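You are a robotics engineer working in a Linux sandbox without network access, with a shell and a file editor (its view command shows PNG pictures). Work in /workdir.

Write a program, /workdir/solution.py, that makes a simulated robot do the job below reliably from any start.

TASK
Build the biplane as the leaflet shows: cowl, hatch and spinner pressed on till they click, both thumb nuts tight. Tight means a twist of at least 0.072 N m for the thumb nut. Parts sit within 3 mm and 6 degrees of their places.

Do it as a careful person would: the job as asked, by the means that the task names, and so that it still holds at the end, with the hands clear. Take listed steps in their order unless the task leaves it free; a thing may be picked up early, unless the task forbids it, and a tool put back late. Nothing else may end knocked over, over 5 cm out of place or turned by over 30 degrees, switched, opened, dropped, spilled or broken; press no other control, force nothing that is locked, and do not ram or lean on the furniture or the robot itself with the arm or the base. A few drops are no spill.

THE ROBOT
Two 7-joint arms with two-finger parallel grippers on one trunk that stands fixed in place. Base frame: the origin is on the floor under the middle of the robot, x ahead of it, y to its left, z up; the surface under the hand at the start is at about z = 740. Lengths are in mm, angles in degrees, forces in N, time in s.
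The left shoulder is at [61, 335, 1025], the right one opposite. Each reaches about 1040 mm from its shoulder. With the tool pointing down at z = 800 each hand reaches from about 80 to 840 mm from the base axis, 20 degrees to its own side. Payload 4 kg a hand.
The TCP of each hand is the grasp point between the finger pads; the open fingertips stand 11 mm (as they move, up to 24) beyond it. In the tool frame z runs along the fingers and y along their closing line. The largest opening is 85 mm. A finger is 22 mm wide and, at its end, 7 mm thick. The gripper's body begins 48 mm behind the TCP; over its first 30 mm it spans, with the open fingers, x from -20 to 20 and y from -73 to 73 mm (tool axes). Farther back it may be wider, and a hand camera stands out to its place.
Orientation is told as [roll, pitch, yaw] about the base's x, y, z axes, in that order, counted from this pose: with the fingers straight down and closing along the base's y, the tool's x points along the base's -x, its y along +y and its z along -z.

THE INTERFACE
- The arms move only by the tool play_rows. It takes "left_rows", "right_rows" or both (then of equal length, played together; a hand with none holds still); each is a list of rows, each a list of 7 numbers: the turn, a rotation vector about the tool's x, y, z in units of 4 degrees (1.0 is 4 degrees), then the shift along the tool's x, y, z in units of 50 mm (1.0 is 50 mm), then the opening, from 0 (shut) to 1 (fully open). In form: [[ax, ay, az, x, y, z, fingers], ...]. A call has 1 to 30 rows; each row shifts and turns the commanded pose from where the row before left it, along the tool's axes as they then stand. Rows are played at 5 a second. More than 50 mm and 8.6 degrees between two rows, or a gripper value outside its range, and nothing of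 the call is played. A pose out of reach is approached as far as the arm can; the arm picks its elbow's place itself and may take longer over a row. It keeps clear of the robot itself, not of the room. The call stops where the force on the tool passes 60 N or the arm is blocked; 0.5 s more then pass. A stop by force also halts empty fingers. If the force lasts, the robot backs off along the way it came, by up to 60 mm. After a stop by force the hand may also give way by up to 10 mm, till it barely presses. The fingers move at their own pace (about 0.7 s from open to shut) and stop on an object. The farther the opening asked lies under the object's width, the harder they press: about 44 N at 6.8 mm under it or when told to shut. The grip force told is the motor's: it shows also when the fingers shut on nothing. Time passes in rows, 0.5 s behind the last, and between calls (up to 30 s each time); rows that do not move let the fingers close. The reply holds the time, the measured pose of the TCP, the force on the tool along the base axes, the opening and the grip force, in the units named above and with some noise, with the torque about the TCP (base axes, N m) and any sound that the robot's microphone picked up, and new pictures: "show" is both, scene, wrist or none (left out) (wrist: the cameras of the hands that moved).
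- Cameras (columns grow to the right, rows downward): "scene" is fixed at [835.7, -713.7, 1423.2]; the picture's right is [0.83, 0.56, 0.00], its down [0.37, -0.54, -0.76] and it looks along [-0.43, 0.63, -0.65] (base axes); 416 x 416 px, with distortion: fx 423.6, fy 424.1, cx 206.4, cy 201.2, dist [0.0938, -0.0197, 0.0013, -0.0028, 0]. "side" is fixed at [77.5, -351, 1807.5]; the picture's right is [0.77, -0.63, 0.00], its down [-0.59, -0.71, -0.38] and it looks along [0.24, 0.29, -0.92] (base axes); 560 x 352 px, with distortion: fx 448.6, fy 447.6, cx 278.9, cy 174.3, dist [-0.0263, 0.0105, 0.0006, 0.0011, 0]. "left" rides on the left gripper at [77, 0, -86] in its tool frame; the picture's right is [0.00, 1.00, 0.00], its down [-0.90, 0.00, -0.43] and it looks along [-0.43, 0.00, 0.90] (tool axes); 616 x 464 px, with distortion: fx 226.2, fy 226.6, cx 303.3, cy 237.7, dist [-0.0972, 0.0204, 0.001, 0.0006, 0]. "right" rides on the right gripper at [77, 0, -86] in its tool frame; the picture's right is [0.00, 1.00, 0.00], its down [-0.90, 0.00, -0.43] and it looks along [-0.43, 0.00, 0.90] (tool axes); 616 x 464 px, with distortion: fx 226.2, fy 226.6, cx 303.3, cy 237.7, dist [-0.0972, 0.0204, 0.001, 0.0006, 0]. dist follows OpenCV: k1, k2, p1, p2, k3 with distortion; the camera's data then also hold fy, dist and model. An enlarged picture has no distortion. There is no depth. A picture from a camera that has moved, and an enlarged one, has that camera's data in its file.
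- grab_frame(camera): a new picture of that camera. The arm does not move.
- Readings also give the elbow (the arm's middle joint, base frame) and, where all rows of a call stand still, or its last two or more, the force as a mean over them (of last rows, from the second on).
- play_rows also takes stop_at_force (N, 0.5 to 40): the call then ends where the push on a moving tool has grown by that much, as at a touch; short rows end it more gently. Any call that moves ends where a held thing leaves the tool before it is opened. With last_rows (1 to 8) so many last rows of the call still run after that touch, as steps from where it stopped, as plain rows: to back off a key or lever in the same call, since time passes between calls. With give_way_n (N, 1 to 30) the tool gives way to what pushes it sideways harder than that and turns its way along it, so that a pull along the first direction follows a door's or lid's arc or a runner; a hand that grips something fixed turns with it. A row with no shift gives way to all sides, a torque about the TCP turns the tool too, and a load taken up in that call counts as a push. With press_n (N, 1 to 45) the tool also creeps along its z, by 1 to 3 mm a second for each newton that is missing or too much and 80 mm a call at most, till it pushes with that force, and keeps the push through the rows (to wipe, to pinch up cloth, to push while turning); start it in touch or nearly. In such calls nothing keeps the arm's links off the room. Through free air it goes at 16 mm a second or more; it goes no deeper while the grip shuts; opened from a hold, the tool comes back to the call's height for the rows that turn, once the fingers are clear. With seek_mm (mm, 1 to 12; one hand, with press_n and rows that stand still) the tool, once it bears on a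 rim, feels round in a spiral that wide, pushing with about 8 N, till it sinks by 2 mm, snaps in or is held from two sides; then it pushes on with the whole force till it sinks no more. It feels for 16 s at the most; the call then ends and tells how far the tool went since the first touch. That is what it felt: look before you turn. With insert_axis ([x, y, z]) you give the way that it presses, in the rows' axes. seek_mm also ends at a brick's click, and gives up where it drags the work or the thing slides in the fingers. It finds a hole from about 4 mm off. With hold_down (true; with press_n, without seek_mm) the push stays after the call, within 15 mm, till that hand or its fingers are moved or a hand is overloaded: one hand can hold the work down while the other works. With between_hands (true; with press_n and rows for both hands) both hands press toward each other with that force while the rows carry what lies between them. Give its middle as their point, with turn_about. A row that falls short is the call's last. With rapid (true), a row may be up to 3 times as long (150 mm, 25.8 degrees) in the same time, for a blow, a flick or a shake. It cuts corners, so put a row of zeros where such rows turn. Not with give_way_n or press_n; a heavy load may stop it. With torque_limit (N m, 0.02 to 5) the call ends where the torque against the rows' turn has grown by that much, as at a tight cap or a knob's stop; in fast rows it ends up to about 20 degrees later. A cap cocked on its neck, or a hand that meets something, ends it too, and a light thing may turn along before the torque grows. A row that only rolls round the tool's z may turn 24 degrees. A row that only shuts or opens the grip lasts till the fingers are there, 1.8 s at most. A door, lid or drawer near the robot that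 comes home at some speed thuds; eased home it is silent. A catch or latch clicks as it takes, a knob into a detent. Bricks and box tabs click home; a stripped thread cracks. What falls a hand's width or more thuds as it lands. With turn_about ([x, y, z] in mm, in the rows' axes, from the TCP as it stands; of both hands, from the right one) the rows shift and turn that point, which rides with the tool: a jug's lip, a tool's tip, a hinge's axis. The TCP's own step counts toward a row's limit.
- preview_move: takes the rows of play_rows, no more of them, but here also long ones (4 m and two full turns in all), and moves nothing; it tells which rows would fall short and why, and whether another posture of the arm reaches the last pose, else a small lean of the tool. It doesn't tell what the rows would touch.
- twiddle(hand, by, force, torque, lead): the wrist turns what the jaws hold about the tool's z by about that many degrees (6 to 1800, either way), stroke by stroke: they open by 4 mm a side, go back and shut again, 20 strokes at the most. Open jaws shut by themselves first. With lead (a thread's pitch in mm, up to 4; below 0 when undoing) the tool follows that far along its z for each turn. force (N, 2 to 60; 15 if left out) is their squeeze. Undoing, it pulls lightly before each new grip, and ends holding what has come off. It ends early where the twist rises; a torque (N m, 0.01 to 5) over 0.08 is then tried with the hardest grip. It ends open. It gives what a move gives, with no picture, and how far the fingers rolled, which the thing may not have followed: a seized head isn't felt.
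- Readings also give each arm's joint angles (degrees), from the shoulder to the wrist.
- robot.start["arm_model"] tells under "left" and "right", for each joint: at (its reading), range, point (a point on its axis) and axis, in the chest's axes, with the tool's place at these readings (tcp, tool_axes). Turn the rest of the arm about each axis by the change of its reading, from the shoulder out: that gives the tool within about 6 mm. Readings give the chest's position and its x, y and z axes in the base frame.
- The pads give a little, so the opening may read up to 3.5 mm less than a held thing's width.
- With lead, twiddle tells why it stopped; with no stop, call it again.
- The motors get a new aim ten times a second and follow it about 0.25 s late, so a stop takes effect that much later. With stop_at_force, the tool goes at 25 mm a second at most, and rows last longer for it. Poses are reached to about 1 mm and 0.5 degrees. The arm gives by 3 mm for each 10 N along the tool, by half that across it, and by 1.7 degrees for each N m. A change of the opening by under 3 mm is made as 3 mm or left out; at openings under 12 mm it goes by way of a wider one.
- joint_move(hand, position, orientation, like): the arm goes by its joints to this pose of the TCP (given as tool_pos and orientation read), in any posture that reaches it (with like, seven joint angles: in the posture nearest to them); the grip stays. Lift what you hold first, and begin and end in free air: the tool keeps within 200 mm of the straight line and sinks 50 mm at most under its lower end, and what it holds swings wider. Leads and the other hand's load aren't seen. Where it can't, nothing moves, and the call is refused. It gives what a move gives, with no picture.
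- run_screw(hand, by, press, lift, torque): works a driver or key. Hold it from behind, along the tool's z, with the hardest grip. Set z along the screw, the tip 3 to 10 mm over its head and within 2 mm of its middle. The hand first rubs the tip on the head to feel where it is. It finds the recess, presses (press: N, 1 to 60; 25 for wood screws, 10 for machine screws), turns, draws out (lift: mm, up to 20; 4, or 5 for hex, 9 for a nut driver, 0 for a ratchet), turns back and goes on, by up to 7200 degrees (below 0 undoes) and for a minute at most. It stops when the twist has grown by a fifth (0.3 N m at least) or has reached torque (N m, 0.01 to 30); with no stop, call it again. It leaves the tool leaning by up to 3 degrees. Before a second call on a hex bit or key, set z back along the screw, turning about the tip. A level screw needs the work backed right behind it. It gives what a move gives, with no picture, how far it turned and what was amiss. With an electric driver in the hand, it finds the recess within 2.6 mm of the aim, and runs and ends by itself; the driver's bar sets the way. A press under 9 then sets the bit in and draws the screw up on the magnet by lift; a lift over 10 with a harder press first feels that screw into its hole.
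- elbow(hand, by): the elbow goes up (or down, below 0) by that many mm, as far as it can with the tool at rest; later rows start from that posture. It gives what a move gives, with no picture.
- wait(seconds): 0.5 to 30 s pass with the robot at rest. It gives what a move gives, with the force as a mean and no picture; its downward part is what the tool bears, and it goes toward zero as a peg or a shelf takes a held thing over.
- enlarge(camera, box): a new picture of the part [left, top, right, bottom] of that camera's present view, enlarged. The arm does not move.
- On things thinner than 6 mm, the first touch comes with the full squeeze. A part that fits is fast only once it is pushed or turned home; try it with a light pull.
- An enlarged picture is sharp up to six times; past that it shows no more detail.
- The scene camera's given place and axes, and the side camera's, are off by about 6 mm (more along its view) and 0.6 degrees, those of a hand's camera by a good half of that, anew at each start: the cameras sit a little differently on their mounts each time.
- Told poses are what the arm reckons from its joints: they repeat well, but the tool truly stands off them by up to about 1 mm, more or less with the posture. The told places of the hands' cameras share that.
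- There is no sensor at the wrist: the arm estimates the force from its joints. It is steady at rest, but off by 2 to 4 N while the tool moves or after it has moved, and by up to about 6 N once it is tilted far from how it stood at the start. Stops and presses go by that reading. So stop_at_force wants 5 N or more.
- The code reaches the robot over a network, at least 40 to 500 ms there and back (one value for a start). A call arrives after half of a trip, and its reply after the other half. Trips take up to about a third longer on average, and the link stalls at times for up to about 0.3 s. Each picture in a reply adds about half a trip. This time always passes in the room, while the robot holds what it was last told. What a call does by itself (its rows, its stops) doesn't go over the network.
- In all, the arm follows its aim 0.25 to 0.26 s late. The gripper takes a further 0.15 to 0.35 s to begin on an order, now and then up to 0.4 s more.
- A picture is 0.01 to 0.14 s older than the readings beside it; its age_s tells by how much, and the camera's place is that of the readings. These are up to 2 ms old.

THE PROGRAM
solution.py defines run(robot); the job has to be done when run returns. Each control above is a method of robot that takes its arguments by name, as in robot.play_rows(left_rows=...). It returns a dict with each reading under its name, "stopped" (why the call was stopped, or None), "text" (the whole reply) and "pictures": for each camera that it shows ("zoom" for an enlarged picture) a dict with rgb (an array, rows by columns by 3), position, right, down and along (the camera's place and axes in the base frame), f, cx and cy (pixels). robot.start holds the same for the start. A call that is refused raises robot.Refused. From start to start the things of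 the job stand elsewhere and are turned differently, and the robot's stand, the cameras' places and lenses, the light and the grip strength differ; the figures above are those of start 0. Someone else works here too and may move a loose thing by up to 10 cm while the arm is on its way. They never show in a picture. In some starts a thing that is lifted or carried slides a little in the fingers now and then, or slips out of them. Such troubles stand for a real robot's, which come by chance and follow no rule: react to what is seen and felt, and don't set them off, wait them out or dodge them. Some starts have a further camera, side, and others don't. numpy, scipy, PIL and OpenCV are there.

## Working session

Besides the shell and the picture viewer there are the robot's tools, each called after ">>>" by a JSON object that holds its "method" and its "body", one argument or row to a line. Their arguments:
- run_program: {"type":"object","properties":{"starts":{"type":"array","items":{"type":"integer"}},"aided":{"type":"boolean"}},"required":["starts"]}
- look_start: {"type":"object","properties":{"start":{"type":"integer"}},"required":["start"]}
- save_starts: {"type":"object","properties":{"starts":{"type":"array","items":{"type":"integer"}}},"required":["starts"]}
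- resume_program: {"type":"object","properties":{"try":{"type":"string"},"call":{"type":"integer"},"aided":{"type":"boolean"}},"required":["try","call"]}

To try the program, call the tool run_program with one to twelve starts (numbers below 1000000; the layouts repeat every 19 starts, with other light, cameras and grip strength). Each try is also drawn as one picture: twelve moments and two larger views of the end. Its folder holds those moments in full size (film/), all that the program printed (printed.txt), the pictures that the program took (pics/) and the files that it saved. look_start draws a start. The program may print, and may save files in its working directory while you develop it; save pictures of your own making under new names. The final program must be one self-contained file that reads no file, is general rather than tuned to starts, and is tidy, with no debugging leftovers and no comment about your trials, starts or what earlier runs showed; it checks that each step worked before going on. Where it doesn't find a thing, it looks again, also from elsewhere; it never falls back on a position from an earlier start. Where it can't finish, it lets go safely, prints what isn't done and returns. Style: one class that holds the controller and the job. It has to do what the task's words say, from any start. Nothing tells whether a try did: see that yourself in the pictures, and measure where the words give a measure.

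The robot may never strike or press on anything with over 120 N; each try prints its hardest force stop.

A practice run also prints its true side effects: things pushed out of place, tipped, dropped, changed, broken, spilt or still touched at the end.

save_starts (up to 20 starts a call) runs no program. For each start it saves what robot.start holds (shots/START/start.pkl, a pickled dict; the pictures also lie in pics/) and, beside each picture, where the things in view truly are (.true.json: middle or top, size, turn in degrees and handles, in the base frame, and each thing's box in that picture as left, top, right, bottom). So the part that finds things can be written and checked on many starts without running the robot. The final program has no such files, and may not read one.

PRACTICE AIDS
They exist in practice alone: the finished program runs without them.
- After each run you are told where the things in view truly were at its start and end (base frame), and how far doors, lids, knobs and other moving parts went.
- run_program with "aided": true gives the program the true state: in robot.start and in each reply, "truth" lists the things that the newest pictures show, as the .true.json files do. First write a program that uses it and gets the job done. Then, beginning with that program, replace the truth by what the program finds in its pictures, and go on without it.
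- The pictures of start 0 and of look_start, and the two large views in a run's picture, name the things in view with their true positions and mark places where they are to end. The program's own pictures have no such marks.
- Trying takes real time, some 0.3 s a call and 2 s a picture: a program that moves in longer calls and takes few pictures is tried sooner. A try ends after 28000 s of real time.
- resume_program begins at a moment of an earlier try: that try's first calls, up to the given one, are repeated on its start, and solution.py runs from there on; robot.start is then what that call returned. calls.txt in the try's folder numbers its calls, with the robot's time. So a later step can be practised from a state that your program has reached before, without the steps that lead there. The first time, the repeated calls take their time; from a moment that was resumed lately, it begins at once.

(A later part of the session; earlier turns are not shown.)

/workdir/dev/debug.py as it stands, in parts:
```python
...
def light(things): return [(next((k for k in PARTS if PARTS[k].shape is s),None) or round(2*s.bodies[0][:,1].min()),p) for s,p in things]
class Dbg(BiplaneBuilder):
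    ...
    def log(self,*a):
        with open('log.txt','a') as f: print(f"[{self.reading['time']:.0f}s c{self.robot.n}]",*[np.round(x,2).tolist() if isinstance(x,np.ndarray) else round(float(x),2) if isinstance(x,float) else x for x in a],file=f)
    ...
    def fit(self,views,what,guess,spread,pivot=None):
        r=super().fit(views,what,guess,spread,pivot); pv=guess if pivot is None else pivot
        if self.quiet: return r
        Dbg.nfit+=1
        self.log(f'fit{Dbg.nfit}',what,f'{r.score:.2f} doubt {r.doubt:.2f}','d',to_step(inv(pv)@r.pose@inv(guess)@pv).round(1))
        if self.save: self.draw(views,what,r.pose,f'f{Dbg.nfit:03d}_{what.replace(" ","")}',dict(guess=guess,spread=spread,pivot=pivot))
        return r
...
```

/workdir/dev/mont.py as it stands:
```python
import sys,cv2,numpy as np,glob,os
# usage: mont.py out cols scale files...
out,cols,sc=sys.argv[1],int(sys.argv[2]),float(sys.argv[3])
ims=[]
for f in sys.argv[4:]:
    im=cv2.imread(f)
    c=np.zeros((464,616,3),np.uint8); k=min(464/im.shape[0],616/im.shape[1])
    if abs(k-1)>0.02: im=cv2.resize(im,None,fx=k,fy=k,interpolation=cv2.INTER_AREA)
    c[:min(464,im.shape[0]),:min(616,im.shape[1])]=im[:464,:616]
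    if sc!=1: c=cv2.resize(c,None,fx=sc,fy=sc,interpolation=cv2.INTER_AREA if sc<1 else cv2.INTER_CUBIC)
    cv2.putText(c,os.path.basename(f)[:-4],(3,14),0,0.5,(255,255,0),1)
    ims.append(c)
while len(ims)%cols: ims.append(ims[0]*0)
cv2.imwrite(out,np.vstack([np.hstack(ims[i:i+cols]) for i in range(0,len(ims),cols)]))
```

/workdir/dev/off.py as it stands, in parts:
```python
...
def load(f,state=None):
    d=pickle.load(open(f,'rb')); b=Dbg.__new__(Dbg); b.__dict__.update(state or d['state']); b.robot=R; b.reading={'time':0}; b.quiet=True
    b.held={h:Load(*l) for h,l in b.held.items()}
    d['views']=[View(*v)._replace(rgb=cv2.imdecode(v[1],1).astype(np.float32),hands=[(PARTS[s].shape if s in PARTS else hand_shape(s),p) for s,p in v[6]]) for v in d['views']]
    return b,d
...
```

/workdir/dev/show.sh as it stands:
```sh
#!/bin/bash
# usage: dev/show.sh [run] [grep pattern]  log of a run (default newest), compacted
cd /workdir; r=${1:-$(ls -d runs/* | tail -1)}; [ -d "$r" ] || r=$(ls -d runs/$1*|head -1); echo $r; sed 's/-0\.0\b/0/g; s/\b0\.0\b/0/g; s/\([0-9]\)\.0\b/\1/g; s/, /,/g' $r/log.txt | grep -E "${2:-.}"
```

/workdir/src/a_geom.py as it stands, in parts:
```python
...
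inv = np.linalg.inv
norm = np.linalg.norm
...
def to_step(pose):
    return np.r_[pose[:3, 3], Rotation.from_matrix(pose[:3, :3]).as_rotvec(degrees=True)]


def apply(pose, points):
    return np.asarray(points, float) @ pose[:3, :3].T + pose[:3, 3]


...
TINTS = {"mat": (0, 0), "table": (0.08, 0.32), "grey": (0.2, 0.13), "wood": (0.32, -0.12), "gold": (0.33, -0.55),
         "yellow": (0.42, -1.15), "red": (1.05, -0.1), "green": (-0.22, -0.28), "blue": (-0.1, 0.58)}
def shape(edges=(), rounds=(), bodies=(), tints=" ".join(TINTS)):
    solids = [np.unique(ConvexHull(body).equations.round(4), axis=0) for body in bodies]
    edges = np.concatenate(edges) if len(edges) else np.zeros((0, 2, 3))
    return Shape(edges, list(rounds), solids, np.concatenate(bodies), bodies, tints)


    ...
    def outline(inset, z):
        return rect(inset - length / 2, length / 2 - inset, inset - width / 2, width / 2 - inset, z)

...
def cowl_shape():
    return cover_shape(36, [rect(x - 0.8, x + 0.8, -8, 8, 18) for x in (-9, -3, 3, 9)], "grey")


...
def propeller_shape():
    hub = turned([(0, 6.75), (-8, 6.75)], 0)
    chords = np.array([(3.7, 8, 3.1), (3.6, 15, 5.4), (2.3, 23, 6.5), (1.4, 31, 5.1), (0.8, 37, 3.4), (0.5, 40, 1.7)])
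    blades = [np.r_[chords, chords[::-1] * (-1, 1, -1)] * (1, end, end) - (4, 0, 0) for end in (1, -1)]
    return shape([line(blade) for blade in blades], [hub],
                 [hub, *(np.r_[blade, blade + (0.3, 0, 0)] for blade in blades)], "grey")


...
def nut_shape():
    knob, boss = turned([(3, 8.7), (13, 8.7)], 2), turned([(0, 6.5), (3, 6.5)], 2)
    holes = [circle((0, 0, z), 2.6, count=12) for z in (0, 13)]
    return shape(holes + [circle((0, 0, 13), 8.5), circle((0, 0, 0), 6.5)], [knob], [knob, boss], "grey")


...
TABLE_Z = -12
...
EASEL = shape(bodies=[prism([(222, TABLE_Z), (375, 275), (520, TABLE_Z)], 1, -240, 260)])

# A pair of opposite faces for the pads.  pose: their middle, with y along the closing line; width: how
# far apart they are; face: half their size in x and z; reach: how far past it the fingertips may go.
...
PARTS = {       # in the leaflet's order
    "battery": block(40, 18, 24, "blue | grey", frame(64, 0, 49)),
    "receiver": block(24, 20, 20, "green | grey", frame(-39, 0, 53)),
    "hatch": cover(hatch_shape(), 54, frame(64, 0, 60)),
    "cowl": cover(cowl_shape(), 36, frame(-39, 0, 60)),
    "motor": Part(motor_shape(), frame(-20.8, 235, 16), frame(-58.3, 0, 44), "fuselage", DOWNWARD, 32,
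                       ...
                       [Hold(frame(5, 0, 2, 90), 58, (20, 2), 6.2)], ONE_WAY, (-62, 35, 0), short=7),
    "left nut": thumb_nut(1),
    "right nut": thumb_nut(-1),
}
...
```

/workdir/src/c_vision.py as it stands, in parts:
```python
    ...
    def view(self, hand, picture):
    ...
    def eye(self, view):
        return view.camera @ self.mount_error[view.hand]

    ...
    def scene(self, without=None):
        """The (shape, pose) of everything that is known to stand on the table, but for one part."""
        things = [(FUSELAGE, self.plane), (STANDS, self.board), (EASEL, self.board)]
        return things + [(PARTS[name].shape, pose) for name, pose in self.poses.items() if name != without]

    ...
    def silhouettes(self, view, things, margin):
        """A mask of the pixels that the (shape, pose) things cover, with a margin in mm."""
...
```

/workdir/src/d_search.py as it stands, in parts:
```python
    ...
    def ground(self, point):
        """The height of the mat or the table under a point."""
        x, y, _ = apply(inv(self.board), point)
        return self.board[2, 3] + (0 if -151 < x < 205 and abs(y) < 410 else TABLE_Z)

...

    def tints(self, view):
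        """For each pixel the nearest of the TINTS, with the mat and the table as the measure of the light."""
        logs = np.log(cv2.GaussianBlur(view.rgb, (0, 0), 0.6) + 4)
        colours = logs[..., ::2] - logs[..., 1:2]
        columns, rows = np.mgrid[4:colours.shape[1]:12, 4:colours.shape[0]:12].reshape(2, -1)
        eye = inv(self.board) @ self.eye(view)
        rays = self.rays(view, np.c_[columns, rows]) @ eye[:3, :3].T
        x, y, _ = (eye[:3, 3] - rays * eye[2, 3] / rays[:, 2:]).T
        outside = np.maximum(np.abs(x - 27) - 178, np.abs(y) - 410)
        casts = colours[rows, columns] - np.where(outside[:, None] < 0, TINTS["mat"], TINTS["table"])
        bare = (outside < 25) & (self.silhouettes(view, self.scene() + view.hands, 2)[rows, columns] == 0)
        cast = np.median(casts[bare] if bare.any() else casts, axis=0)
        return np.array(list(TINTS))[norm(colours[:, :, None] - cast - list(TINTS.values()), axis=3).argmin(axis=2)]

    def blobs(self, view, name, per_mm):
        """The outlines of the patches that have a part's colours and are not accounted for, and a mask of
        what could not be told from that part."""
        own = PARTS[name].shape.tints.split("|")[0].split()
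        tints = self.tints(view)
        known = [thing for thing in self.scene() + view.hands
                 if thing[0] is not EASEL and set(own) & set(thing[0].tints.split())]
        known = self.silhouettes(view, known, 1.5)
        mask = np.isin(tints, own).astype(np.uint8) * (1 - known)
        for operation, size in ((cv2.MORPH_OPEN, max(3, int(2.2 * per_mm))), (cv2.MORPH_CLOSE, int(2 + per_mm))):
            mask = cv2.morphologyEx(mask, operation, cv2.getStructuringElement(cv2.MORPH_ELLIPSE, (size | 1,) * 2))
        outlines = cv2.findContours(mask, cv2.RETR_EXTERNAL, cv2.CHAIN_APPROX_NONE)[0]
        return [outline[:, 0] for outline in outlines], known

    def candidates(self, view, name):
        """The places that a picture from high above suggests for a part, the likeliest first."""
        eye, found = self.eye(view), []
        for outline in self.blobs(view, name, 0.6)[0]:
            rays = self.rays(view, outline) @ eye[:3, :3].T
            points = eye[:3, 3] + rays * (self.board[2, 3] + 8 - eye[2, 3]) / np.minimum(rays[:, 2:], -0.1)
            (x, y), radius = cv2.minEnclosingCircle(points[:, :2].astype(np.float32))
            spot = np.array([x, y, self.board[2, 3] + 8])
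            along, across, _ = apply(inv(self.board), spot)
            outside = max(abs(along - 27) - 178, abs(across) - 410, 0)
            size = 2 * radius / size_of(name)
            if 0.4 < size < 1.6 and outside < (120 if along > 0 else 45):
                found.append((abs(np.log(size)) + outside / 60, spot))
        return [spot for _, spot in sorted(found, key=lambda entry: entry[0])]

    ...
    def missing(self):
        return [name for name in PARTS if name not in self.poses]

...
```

View /tmp/m.jpg

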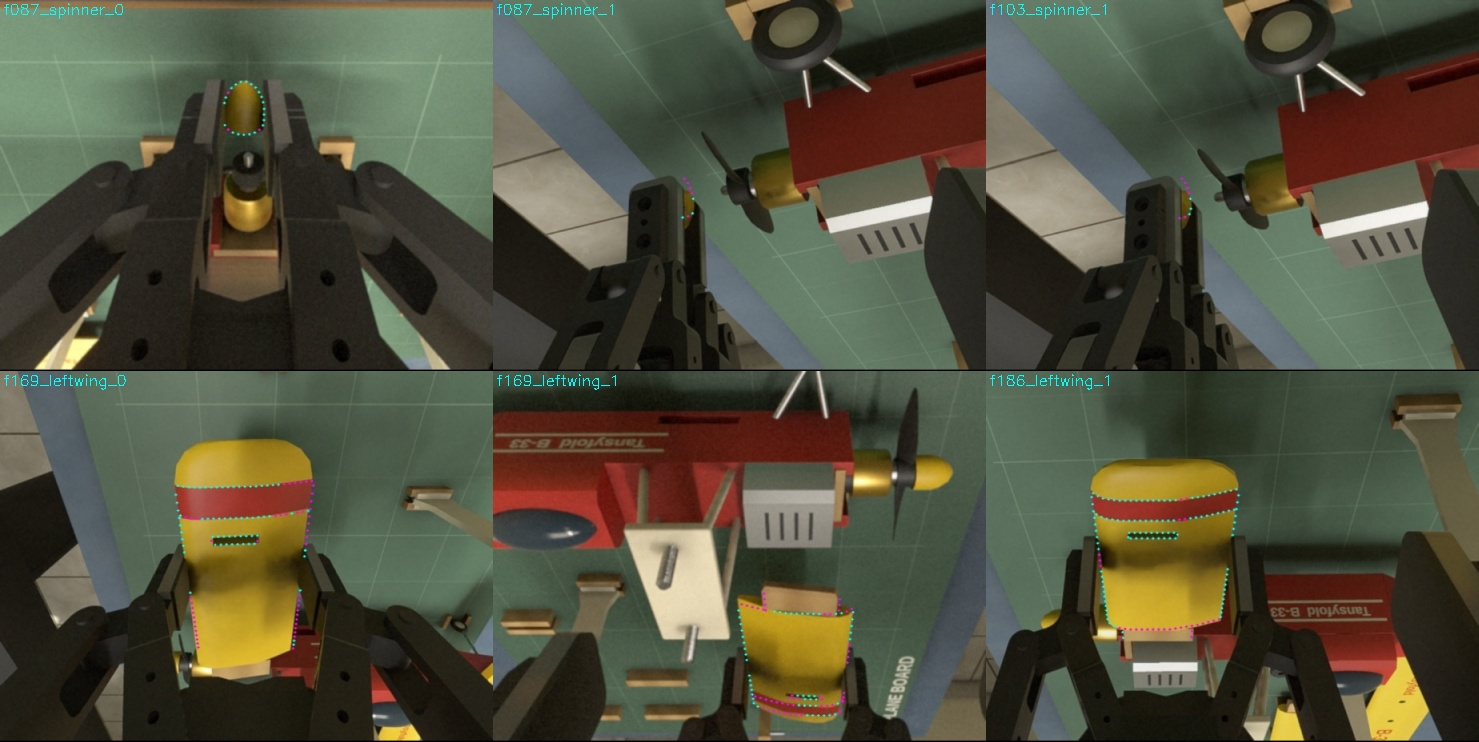

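```bash
cd /workdir; cat dev/off.py; cat dev/t3.py; cat > /tmp/t.py <<'E'
exec(open('/workdir/dev/off.py').read())
import glob
for f in ['f168_leftwing','f087_spinner','f134_spinner','f186_leftwing']:
    b,d,views=load('/workdir/runs/029_start101/'+f+'.pkl')
    pv=d['pivot']; g=d['guess']
    print(f)
    for sp in [(2,.4,2,.4,3,.4),(4,.5,4,5,6,1),(6,.5,6,8,10,2)]:
        pose=g
        for it in range(2):
            r=b.fit(views,d['what'],pose,sp,pv); pose=r.pose
            print(sp,round(r.score,2),round(r.support),round(r.doubt,2),to_step(inv(pv)@r.pose@inv(g)@pv).round(1))
E
python3 /tmp/t.py
```

```text
"""offline helpers: load a saved fit"""
import sys,pickle,glob,os
sys.path.insert(0,'/workdir')
src=''.join(open(f).read() for f in sorted(glob.glob('/workdir/src/*.py')))+open('/workdir/dev/debug.py').read()
exec(compile(src,'sol','exec'))
class R: n=0
def load(f,state=None):
    d=pickle.load(open(f,'rb')); b=Dbg.__new__(Dbg); b.__dict__.update(state or d['state']); b.robot=R; b.reading={'time':0}; b.quiet=True
    b.held={h:Load(*l) for h,l in b.held.items()}
    d['views']=[View(*v)._replace(rgb=cv2.imdecode(v[1],1).astype(np.float32),hands=[(PARTS[s].shape if s in PARTS else hand_shape(s),p) for s,p in v[6]]) for v in d['views']]
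    return b,d
def ortho(b,v,pose,x0,x1,y0,y1,res=0.1,grid=5):
    xs,ys=np.arange(x0,x1,res),np.arange(y0,y1,res)
    g=np.stack([*np.meshgrid(xs,ys),np.zeros((len(ys),len(xs)))],-1)
    px=b.project(v,apply(pose,g)).astype(np.float32)
    im=cv2.remap(v.rgb,px,None,cv2.INTER_CUBIC); im=np.ascontiguousarray((255*(np.clip(im,0,255)/255)**.75).astype(np.uint8)[:,:,::-1])
    if grid:
      for x in np.arange(np.ceil(x0/grid)*grid,x1,grid):
        cv2.putText(im,f'{x:g}',(int((x-x0)/res)-8,10),0,.35,(255,255,0),1)
        for y in np.arange(np.ceil(y0/grid)*grid,y1,grid): cv2.circle(im,(int(round((x-x0)/res)),int(round((y-y0)/res))),1,(255,255,0),-1)
      for y in np.arange(np.ceil(y0/grid)*grid,y1,grid): cv2.putText(im,f'{y:g}',(0,int((y-y0)/res)+4),0,.35,(255,255,0),1)
    return im
exec(open('/workdir/dev/off.py').read())
np.set_printoptions(suppress=True,precision=2,linewidth=150)
for f in sys.argv[1:]:
    b,d=load(f); t=time.time(); r=b.recognise(d['views'],d['what'],d['spot'])
    print(f[5:-4],len(d['views']),f'{r.score:.2f} {r.support:.0f}',None if r.pose is None else b.rel(r.pose),f'{time.time()-t:.1f}s')Traceback (most recent call last):
  File "/tmp/t.py", line 4, in <module>
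    b,d,views=load('/workdir/runs/029_start101/'+f+'.pkl')
    ^^^^^^^^^
ValueError: not enough values to unpack (expected 3, got 2)
```

```bash
cd /workdir; sed -i 's/b,d,views=load(\(.*\))$/b,d=load(\1); views=d["views"]/' /tmp/t.py; python3 /tmp/t.py; for r in 024_start0 029_start106 029_start101 029_start102; do dev/show.sh $r | grep -A4 -E "watch (True|False)" | grep -E "fit[0-9]+ " | awk 'NR%3==0' | cut -d' ' -f4- | cut -c1-80; done
```

```text
f168_leftwing
(2, 0.4, 2, 0.4, 3, 0.4) 0.45 -42 0.12 [ 0.7 -0.8 -3.8  0.2  1.4 -0.6]
(2, 0.4, 2, 0.4, 3, 0.4) 0.49 -9 0.11 [ 0.6 -1.1 -4.1  0.5  0.6 -0.9]
(4, 0.5, 4, 5, 6, 1) 0.82 249 0.07 [ 0.5 -0.9 -3.9  7.   0.1 -0. ]
(4, 0.5, 4, 5, 6, 1) 0.82 242 0.07 [ 0.4 -0.9 -3.9  6.9  0.1 -0.1]
(6, 0.5, 6, 8, 10, 2) 0.78 219 0.11 [ 0.4 -0.4 -3.8  6.9  0.1 -0.4]
(6, 0.5, 6, 8, 10, 2) 0.8 235 0.07 [ 0.5 -0.9 -3.9  7.   0.1 -0.1]
f087_spinner
(2, 0.4, 2, 0.4, 3, 0.4) 0.72 24 0.39 [ 3.4 -0.2  2.2  0.   0.1  0. ]
(2, 0.4, 2, 0.4, 3, 0.4) 0.74 26 0.37 [ 3.6 -0.3  2.1  0.   0.   0.1]
(4, 0.5, 4, 5, 6, 1) 0.7 22 0.35 [ 3.6 -0.3  2.1  0.4 -0.3  0.3]
(4, 0.5, 4, 5, 6, 1) 0.72 24 0.37 [ 3.6 -0.3  2.1  1.1 -1.2  0.4]
(6, 0.5, 6, 8, 10, 2) 0.7 21 0.37 [ 3.5 -0.2  2.3  1.4 -0.5  0.9]
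(6, 0.5, 6, 8, 10, 2) 0.65 15 0.34 [ 5.3 -0.3 -0.3  2.6  1.3  1.3]
f134_spinner
(2, 0.4, 2, 0.4, 3, 0.4) 0.69 24 0.26 [ 1.2 -0.1 -2.5  0.  -1.6  0. ]
(2, 0.4, 2, 0.4, 3, 0.4) 0.68 23 0.22 [ 0.1 -0.4 -2.4  0.  -2.4  0.1]
(4, 0.5, 4, 5, 6, 1) 0.71 27 0.23 [ 0.7 -0.2 -1.   0.4 -7.3  0.1]
(4, 0.5, 4, 5, 6, 1) 0.74 31 0.22 [ 0.7 -0.2 -0.8  0.4 -8.9  0.1]
(6, 0.5, 6, 8, 10, 2) 0.67 22 0.29 [ 0.7 -0.1 -0.8  0.7 -8.6  0.2]
(6, 0.5, 6, 8, 10, 2) 0.73 30 0.27 [ 0.8 -0.2 -0.7  1.1 -9.5  0.1]
f186_leftwing
(2, 0.4, 2, 0.4, 3, 0.4) 0.84 354 0.1 [ 0.5  0.1 -0.9 -0.2  0.5  0. ]
(2, 0.4, 2, 0.4, 3, 0.4) 0.84 354 0.1 [ 0.5  0.1 -0.9 -0.2  0.4  0.1]
(4, 0.5, 4, 5, 6, 1) 0.85 358 0.1 [ 0.5  0.  -0.9 -0.3  0.4  0. ]
(4, 0.5, 4, 5, 6, 1) 0.84 354 0.1 [ 0.5  0.1 -0.9 -0.3  0.4  0. ]
(6, 0.5, 6, 8, 10, 2) 0.87 386 0.1 [ 0.4  0.1 -1.  -0.3  0.3  0. ]
(6, 0.5, 6, 8, 10, 2) 0.87 383 0.1 [ 0.5  0.  -0.9 -0.3  0.4  0. ]
battery 0.72 doubt 0.12 d [-0.4,0.3,1.2,0,0.3,0.1]
fuselage 0.91 doubt 0.23 d [-0.5,0.2,-0.1,0.2,0,0.1]
fuselage 0.96 doubt 0.26 d [0.4,-0.2,0.1,-0.1,-0.3,0]
fuselage 0.86 doubt 0.31 d [-1,0.6,-0.2,0.1,0,0.1]
fuselage 0.93 doubt 0.26 d [-0.5,-0.2,-0.6,0.1,-0.2,0.1]
motor 0.83 doubt 0.86 d [-1.3,0,0,0,0,0]
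motor 0.88 doubt 0.86 d [0.3,0,-0.2,0,0,-0.1]
fuselage 0.90 doubt 0.29 d [1.2,-0.1,0.3,-0.1,0.1,-0.1]
fuselage 0.90 doubt 0.24 d [-0.9,-0.9,0,-0.2,0,0]
tailplane 0.96 doubt 0.08 d [0.7,0.3,0.6,0.1,-0.3,0.1]
fuselage 0.00 doubt inf d [0,0,0,0,0,0]
fuselage 0.00 doubt inf d [0,0,0,0,0,0]
left wing 1.00 doubt 0.09 d [-1.4,0.6,-0.1,0,-0.1,0.2]
right wing 1.00 doubt 0.09 d [0,-0.4,0,0.1,-0.1,0]
fuselage 0.74 doubt 0.23 d [-0.9,-0.9,0,0.1,-0.2,0.2]
fuselage 0.74 doubt 0.23 d [0.1,-0.5,0.1,-0.1,-0.2,0.1]
battery 0.94 doubt 0.12 d [-0.2,0.2,-0.3,0.1,0.4,0.1]
receiver 0.81 doubt 0.14 d [0,-0.4,0,0,0.2,0]
hatch 0.92 doubt 0.07 d [-0.2,0.5,-0.9,0.6,0,-0.1]
cowl 0.92 doubt 0.11 d [-0.4,-0.3,-0.8,0.3,-0.2,-0.1]
motor 0.90 doubt 0.10 d [0.3,-0.3,-0.7,0,-0.5,0.5]
propeller 0.79 doubt 0.15 d [0,-0.3,-0.7,0.5,-0.5,-0.3]
spinner 0.95 doubt 0.16 d [0.1,0.3,-0.7,0,-1.8,0]
tailplane 0.95 doubt 0.08 d [-0.1,-0.3,-2.3,0.7,0.2,0.2]
fin 0.91 doubt 0.13 d [0.6,-0.3,-2,0,-0.5,0.1]
left wing 0.86 doubt 0.07 d [0.5,0.1,-1.6,-0.2,0.1,0.1]
right wing 0.87 doubt 0.06 d [-0.2,0.4,0.1,-0.1,0.1,-0.1]
left strut 0.95 doubt 0.12 d [0.2,-0.4,-1.7,-0.1,-0.1,0]
right strut 0.91 doubt 0.19 d [1,0.3,-0.4,0,-0.1,0.1]
upper wing 0.97 doubt 0.09 d [0.1,0.2,0.2,-0.1,0.2,0]
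battery 0.79 doubt 0.13 d [0.5,-0.1,-0.5,0.1,0.4,0.1]
receiver 0.84 doubt 0.14 d [-0.1,-0.7,0.3,0.1,-0.4,-0.1]
hatch 0.85 doubt 0.07 d [-0.1,0.1,0.2,0.5,-0.2,0.1]
cowl 0.93 doubt 0.09 d [0.4,-0.2,-0.5,-0.5,0.1,0.3]
motor 0.89 doubt 0.09 d [0.3,-0.7,-0.5,0,-0.7,0]
propeller 0.78 doubt 0.13 d [-1.2,-0.3,2.3,0.1,0.9,0.1]
motor 0.91 doubt 0.91 d [-0.9,-1.1,0.4,0,-0.1,-0.1]
motor 0.76 doubt 0.54 d [-1.7,-0.5,-0.2,0,0,0.1]
spinner 0.73 doubt 0.21 d [0.7,-0.2,-0.9,0,-7.8,0.1]
tailplane 0.95 doubt 0.08 d [-0.5,-0.5,-0.7,0.2,0.4,0]
fin 0.89 doubt 0.13 d [0.6,-0.7,-1.6,0.3,-0.6,0]
left wing 0.42 doubt 0.12 d [0.7,-0.7,-3.1,0.2,2.7,-0.6]
fuselage 0.88 doubt 1.01 d [0.4,-2.9,1.4,0.2,0.1,0.2]
fuselage 0.00 doubt inf d [0,0,0,0,0,0]
fuselage 0.49 doubt 0.43 d [2.2,0.6,0.6,-0.1,0,-0.5]
battery 0.82 doubt 0.11 d [0.6,-0.1,-0.8,0,0.3,-0.1]
receiver 0.84 doubt 0.16 d [0,-0.2,0.1,0.1,-0.1,-0.1]
hatch 0.88 doubt 0.07 d [0,-0.2,-0.6,-0.4,-0.2,0.2]
```

```bash
cd /workdir; r=runs/029_start101; ls $r | grep -E "f(179|195|200|129)"; python3 dev/mont.py /tmp/m.jpg 2 1.2 $r/f129*_0.jpg $r/f129*_1.jpg $r/f195*_0.jpg $r/f195*_1.jpg
```

```text
f129_fuselage.pkl
f129_fuselage_0.jpg
f129_fuselage_1.jpg
f179_fuselage.pkl
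f179_fuselage_0.jpg
f179_fuselage_1.jpg
f195_fuselage.pkl
f195_fuselage_0.jpg
f195_fuselage_1.jpg
f200_fuselage.pkl
f200_fuselage_0.jpg
f200_fuselage_1.jpg
```

View /tmp/m.jpg

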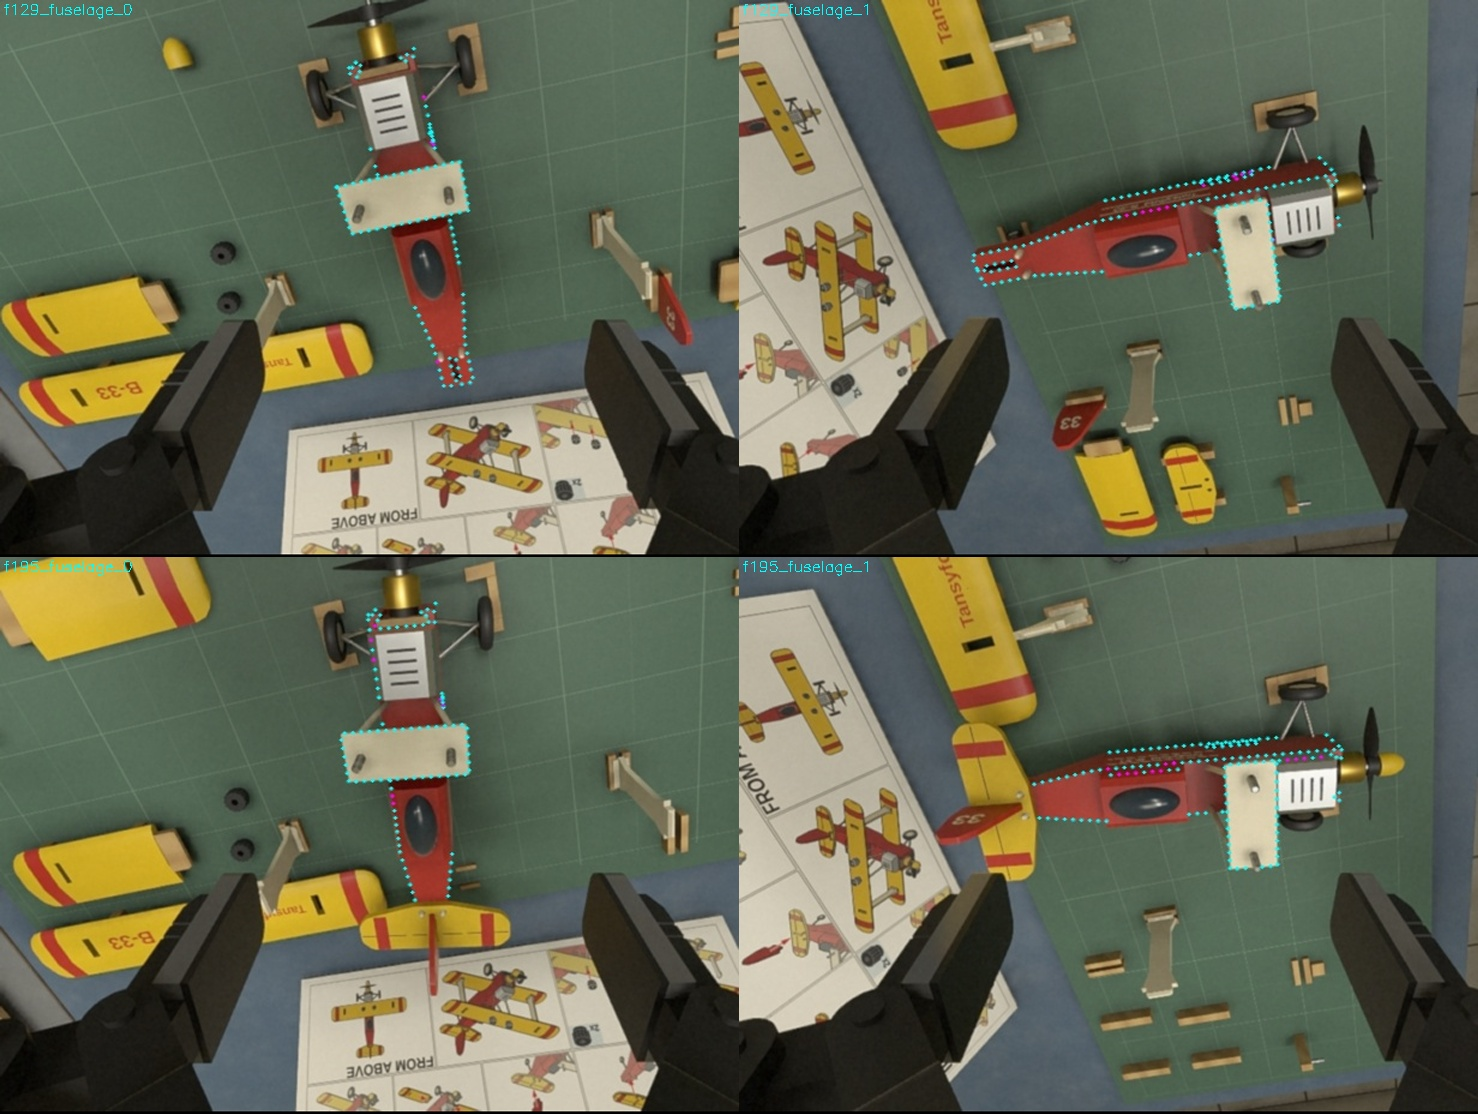

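```bash
cd /workdir; r=runs/029_start102; python3 dev/mont.py /tmp/m.jpg 3 0.8 $r/f040_search_0.jpg $r/f041*_0.jpg $r/f041*_1.jpg $r/f016_search_0.jpg $r/f026_search_0.jpg $r/f037_search_0.jpg; ls $r | grep search_0 | head -30 | tr '\n' ' '
```

```text
f011_search_0.jpg f024_search_0.jpg f030_search_0.jpg f033_search_0.jpg f037_search_0.jpg f038_search_0.jpg f039_search_0.jpg f040_search_0.jpg f063_search_0.jpg f064_search_0.jpg f066_search_0.jpg f069_search_0.jpg f070_search_0.jpg f073_search_0.jpg f074_search_0.jpg f076_search_0.jpg f077_search_0.jpg f080_search_0.jpg f083_search_0.jpg f086_search_0.jpg f087_search_0.jpg f088_search_0.jpg f089_search_0.jpg [ WARN:0@0.033] global loadsave.cpp:275 findDecoder imread_('runs/029_start102/f016_search_0.jpg'): can't open/read file: check file path/integrity
Traceback (most recent call last):
  File "/workdir/dev/mont.py", line 7, in <module>
    c=np.zeros((464,616,3),np.uint8); k=min(464/im.shape[0],616/im.shape[1])
                                                ^^^^^^^^
AttributeError: 'NoneType' object has no attribute 'shape'
```

View /tmp/m.jpg

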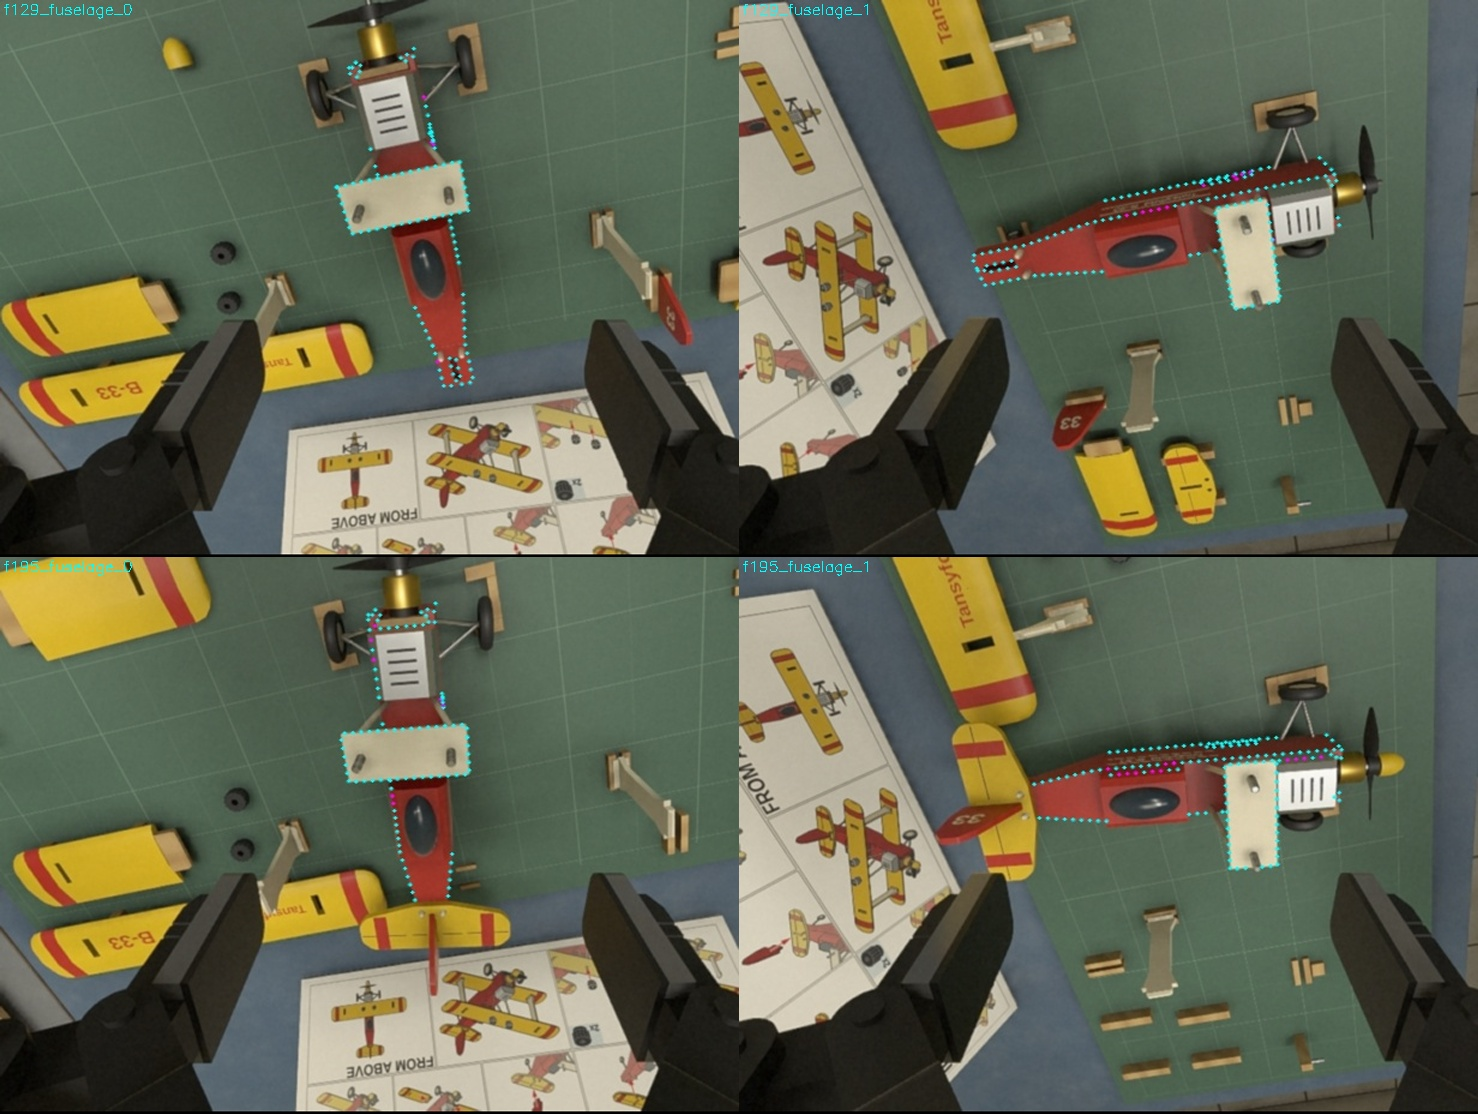

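```bash
cd /workdir; r=runs/029_start102; python3 dev/mont.py /tmp/m.jpg 3 0.8 $r/f040_search_0.jpg $r/f041*_0.jpg $r/f041*_1.jpg $r/f024_search_0.jpg $r/f033_search_0.jpg $r/f038_search_0.jpg && echo ok
```

```text
ok
```

View /tmp/m.jpg

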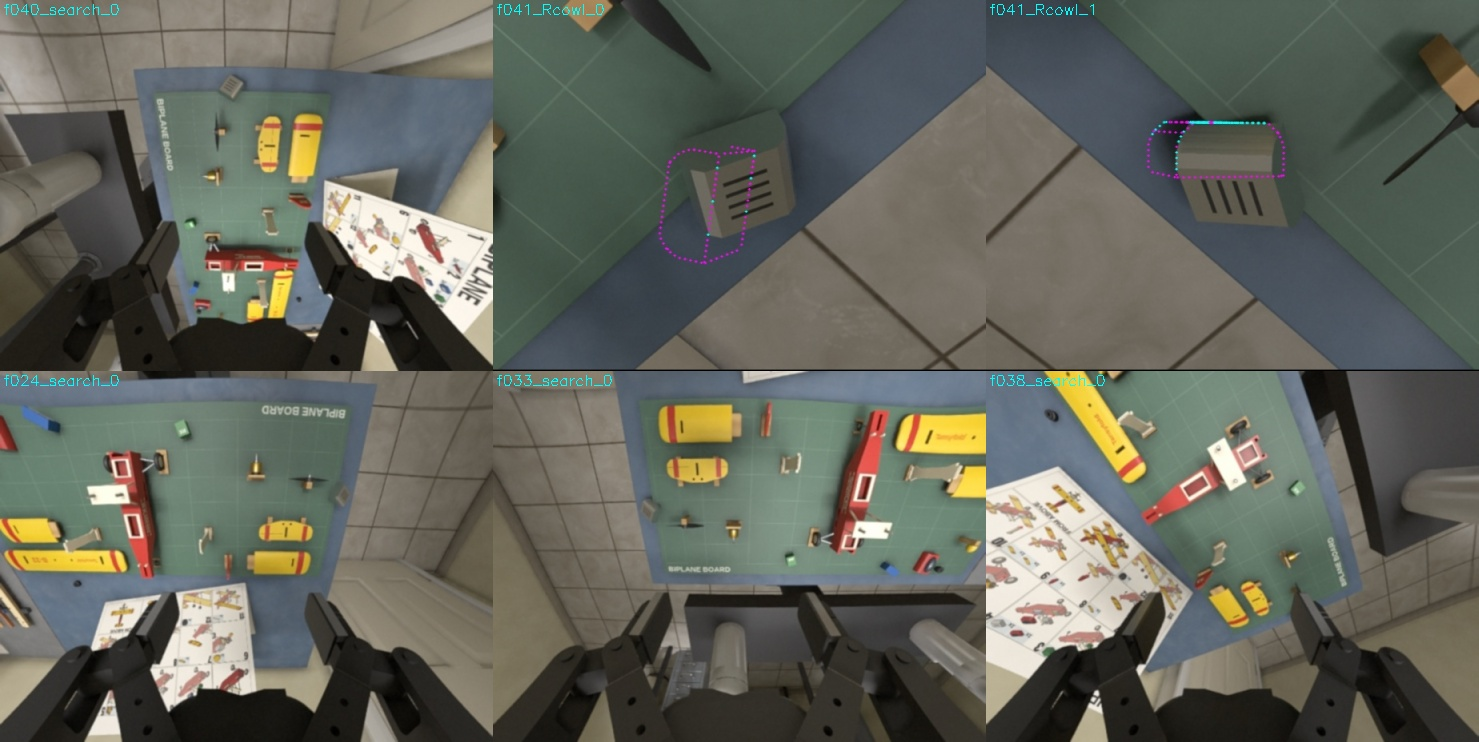

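```bash
cd /workdir; cat > dev/t4.py <<'E'
exec(open('/workdir/dev/off.py').read())
COL={"mat":(0,60,0),"table":(90,50,30),"grey":(200,200,200),"wood":(90,160,220),"gold":(0,140,200),"yellow":(0,255,255),"red":(0,0,255),"green":(0,255,0),"blue":(255,0,0)}
out=[]
for f in sys.argv[1:]:
    b,d=load(f)
    for k,v in enumerate(d['views']):
        t=b.tints(v); im=np.zeros(t.shape+(3,),np.uint8)
        for n,c in COL.items(): im[t==n]=c
        per=v.lens[0]/norm(d['spot']-b.eye(v)[:3,3]) if 'spot' in d else .6
        cv2.drawContours(im,[o[:,None] for o in b.blobs(v,d['what'],per)[0]],-1,(255,0,255),1)
        n=f'/tmp/k{len(out)}.png'; cv2.imwrite(n,im); out.append(n)
os.system('python3 /workdir/dev/mont.py /tmp/m.jpg 3 0.8 '+' '.join(out))
E
r=runs/029_start102; python3 dev/t4.py $r/f040_search.pkl $r/f041*.pkl $r/f024_search.pkl $r/f033_search.pkl $r/f011_search.pkl
```

```text
(no output)
```

View /tmp/m.jpg

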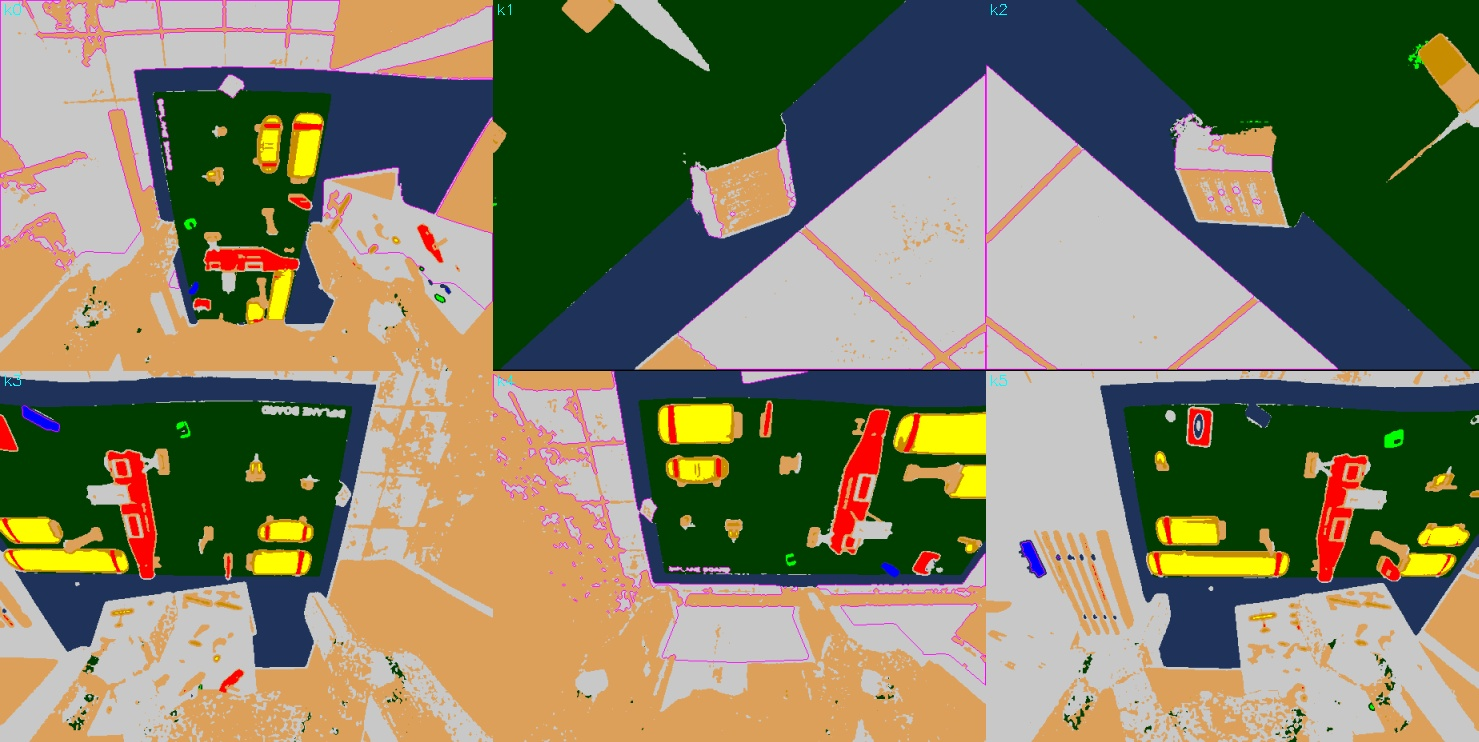

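```bash
cd /workdir; python3 - <<'E'
def sub(f,a,b):
    s=open(f).read(); assert s.count(a)==1,(f,a,s.count(a)); open(f,'w').write(s.replace(a,b))
s=open('src/d_search.py').read()
a=s.index('    def tints(self'); b=s.index('    def candidates(')
s=s[:a]+'''    def tints(self, view):
        """For each pixel the nearest of the TINTS, with the mat and the table as the measure of the light."""
        logs = np.log(cv2.GaussianBlur(view.rgb, (0, 0), 0.6) + 4)
        colours = logs[..., ::2] - logs[..., 1:2]
        rows, columns = np.mgrid[2:colours.shape[0]:4, 2:colours.shape[1]:4]
        eye = inv(self.board) @ self.eye(view)
        rays = self.rays(view, np.dstack([columns, rows])) @ eye[:3, :3].T
        outside = beyond_mat(eye[:3, 3] - rays * eye[2, 3] / np.minimum(rays[:, 2:], -0.1)).reshape(rows.shape)
        casts = colours[rows, columns] - np.where(outside[..., None] < 0, TINTS["mat"], TINTS["table"])
        bare = (outside < 25) & (self.silhouettes(view, self.scene() + view.hands, 2)[rows, columns] == 0)
        cast = np.median(casts[bare] if bare.any() else casts[0], axis=0)
        distances = norm(colours[:, :, None] - cast - list(TINTS.values()), axis=3)
        outside = cv2.resize(outside, colours.shape[1::-1])
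        distances[outside > 8, 0] = distances[outside < -8, 1] = np.inf
        return np.array(list(TINTS))[distances.argmin(axis=2)]

    def blobs(self, view, name, per_mm):
        """The outlines of the patches on the table that have a part's colours and are not accounted for,
        and a mask of what could not be told from that part."""
        own = PARTS[name].shape.tints.split("|")[0].split()
        tints = self.tints(view)
        known = [thing for thing in self.scene() + view.hands
                 if thing[0] is not EASEL and set(own) & set(thing[0].tints.split())]
        top = np.isin(tints, ("mat", "table")) & (self.silhouettes(view, view.hands, 4) == 0)
        top = cv2.morphologyEx(top.astype(np.uint8), cv2.MORPH_OPEN, np.ones((9, 9), np.uint8))
        if top.any():
            cv2.fillConvexPoly(top, cv2.convexHull(cv2.findNonZero(top)), 1)
        known = self.silhouettes(view, known, 1.5) | (1 - top)
        mask = np.isin(tints, own).astype(np.uint8) * (1 - known)
        for operation, size in ((cv2.MORPH_OPEN, max(3, int(2.2 * per_mm))), (cv2.MORPH_CLOSE, int(2 + per_mm))):
            mask = cv2.morphologyEx(mask, operation, cv2.getStructuringElement(cv2.MORPH_ELLIPSE, (size | 1,) * 2))
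        outlines = cv2.findContours(mask, cv2.RETR_LIST, cv2.CHAIN_APPROX_NONE)[0]
        return [outline[:, 0] for outline in outlines if cv2.contourArea(outline, True) < 0], known

'''+s[b:]
open('src/d_search.py','w').write(s)
sub('src/d_search.py','''        x, y, _ = apply(inv(self.board), point)
        return self.board[2, 3] + (0 if -151 < x < 205 and abs(y) < 410 else TABLE_Z)''','''        return self.board[2, 3] + (0 if beyond_mat(apply(inv(self.board), point)) < 0 else TABLE_Z)''')
sub('src/d_search.py','''            along, across, _ = apply(inv(self.board), spot)
            outside = max(abs(along - 27) - 178, abs(across) - 410, 0)
''','''            place = apply(inv(self.board), spot)
            outside = max(beyond_mat(place), 0)
''')
sub('src/d_search.py','(120 if along > 0 else 45)','120')
sub('src/a_geom.py','''# A pair of opposite faces''','''
def beyond_mat(points):
    """How far points in the board's frame lie outside the mat; below 0 on it."""
    return np.maximum(np.abs(points[..., 0] - 27) - 178, np.abs(points[..., 1]) - 410)


# A pair of opposite faces''')
sub('src/a_geom.py','''for x in (-9, -3, 3, 9)], "grey")''','''for x in (-9, -3, 3, 9)], "grey wood")''')
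sub('src/a_geom.py','''[knob], [knob, boss], "grey")''','''[knob], [knob, boss], "grey wood")''')
sub('src/a_geom.py','''for blade in blades)], "grey")''','''for blade in blades)], "grey wood")''')
E
cat > dev/t5.py <<'E'
exec(open('/workdir/dev/off.py').read())
for f in sys.argv[1:]:
    b,d=load(f); v=d['views'][0]
    print(f[5:-4],*[f"{n}:{[apply(inv(b.board),s)[:2].round().astype(int).tolist() for s in b.candidates(v,n)]}".replace(' ','') for n in b.missing() if n!='right nut' or 'left nut' in b.poses])
E
r=runs/029_start102; python3 dev/t4.py $r/f040_search.pkl $r/f041*.pkl $r/f024_search.pkl $r/f033_search.pkl $r/f011_search.pkl; python3 dev/t3.py $r/f041*.pkl $r/f075*.pkl runs/029_start106/f030*.pkl; python3 dev/t5.py $r/f0[0-4]*_search.pkl runs/029_start106/f0[0-4]*_search.pkl
```

```text
029_start102/f041_Rcowl 2 0.43 -8 [   7.9  417.6   15.8   78.6 -144.1   34.7] 4.7s
029_start102/f075_Rcowl 2 0.37 -25 [   8.3  419.5   10.4   77.9 -139.5   34.1] 5.0s
029_start106/f030_Rrightnut 2 0.70 44 [-178.1 -327.1  -14.8   -0.6    5.7  135.7] 2.8s
029_start102/f011_search battery:[] receiver:[[-104,104]] hatch:[[-111,-270]] cowl:[[-130,-163],[-134,-267],[-112,-271],[-90,-256]] leftnut:[[-90,-287],[-130,-321],[-90,-256],[-134,242],[-124,-246],[-110,-248],[-113,-290],[238,-260]]
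029_start102/f024_search battery:[[-129,-173]] cowl:[[-136,275],[6,419],[-139,353],[-136,-163]] rightnut:[[-136,-163],[239,-246]]
029_start102/f030_search cowl:[[-132,253],[-131,324],[-133,367],[-176,-25],[-178,-94],[-177,-212]]
029_start102/f033_search cowl:[[8,415],[-135,276],[-136,377],[-136,333]]
029_start102/f037_search cowl:[]
029_start102/f038_search cowl:[[-135,271],[-137,371],[-137,328]]
029_start102/f039_search cowl:[[-179,-170]]
029_start102/f040_search cowl:[[-135,279],[6,417],[-134,358]]
029_start106/f011_search battery:[[-103,-282]] receiver:[[26,335]] hatch:[[-97,-213]] cowl:[[-114,148],[-96,-213],[-98,-213],[-99,-270],[-132,249]] leftnut:[[-132,249],[6,-142],[-99,-270],[-173,-322]]
029_start106/f024_search rightnut:[]
029_start106/f025_search rightnut:[[-133,322],[-132,259],[-132,372],[-171,-322],[-134,295]]
029_start106/f029_search rightnut:[[-175,-310]]
```

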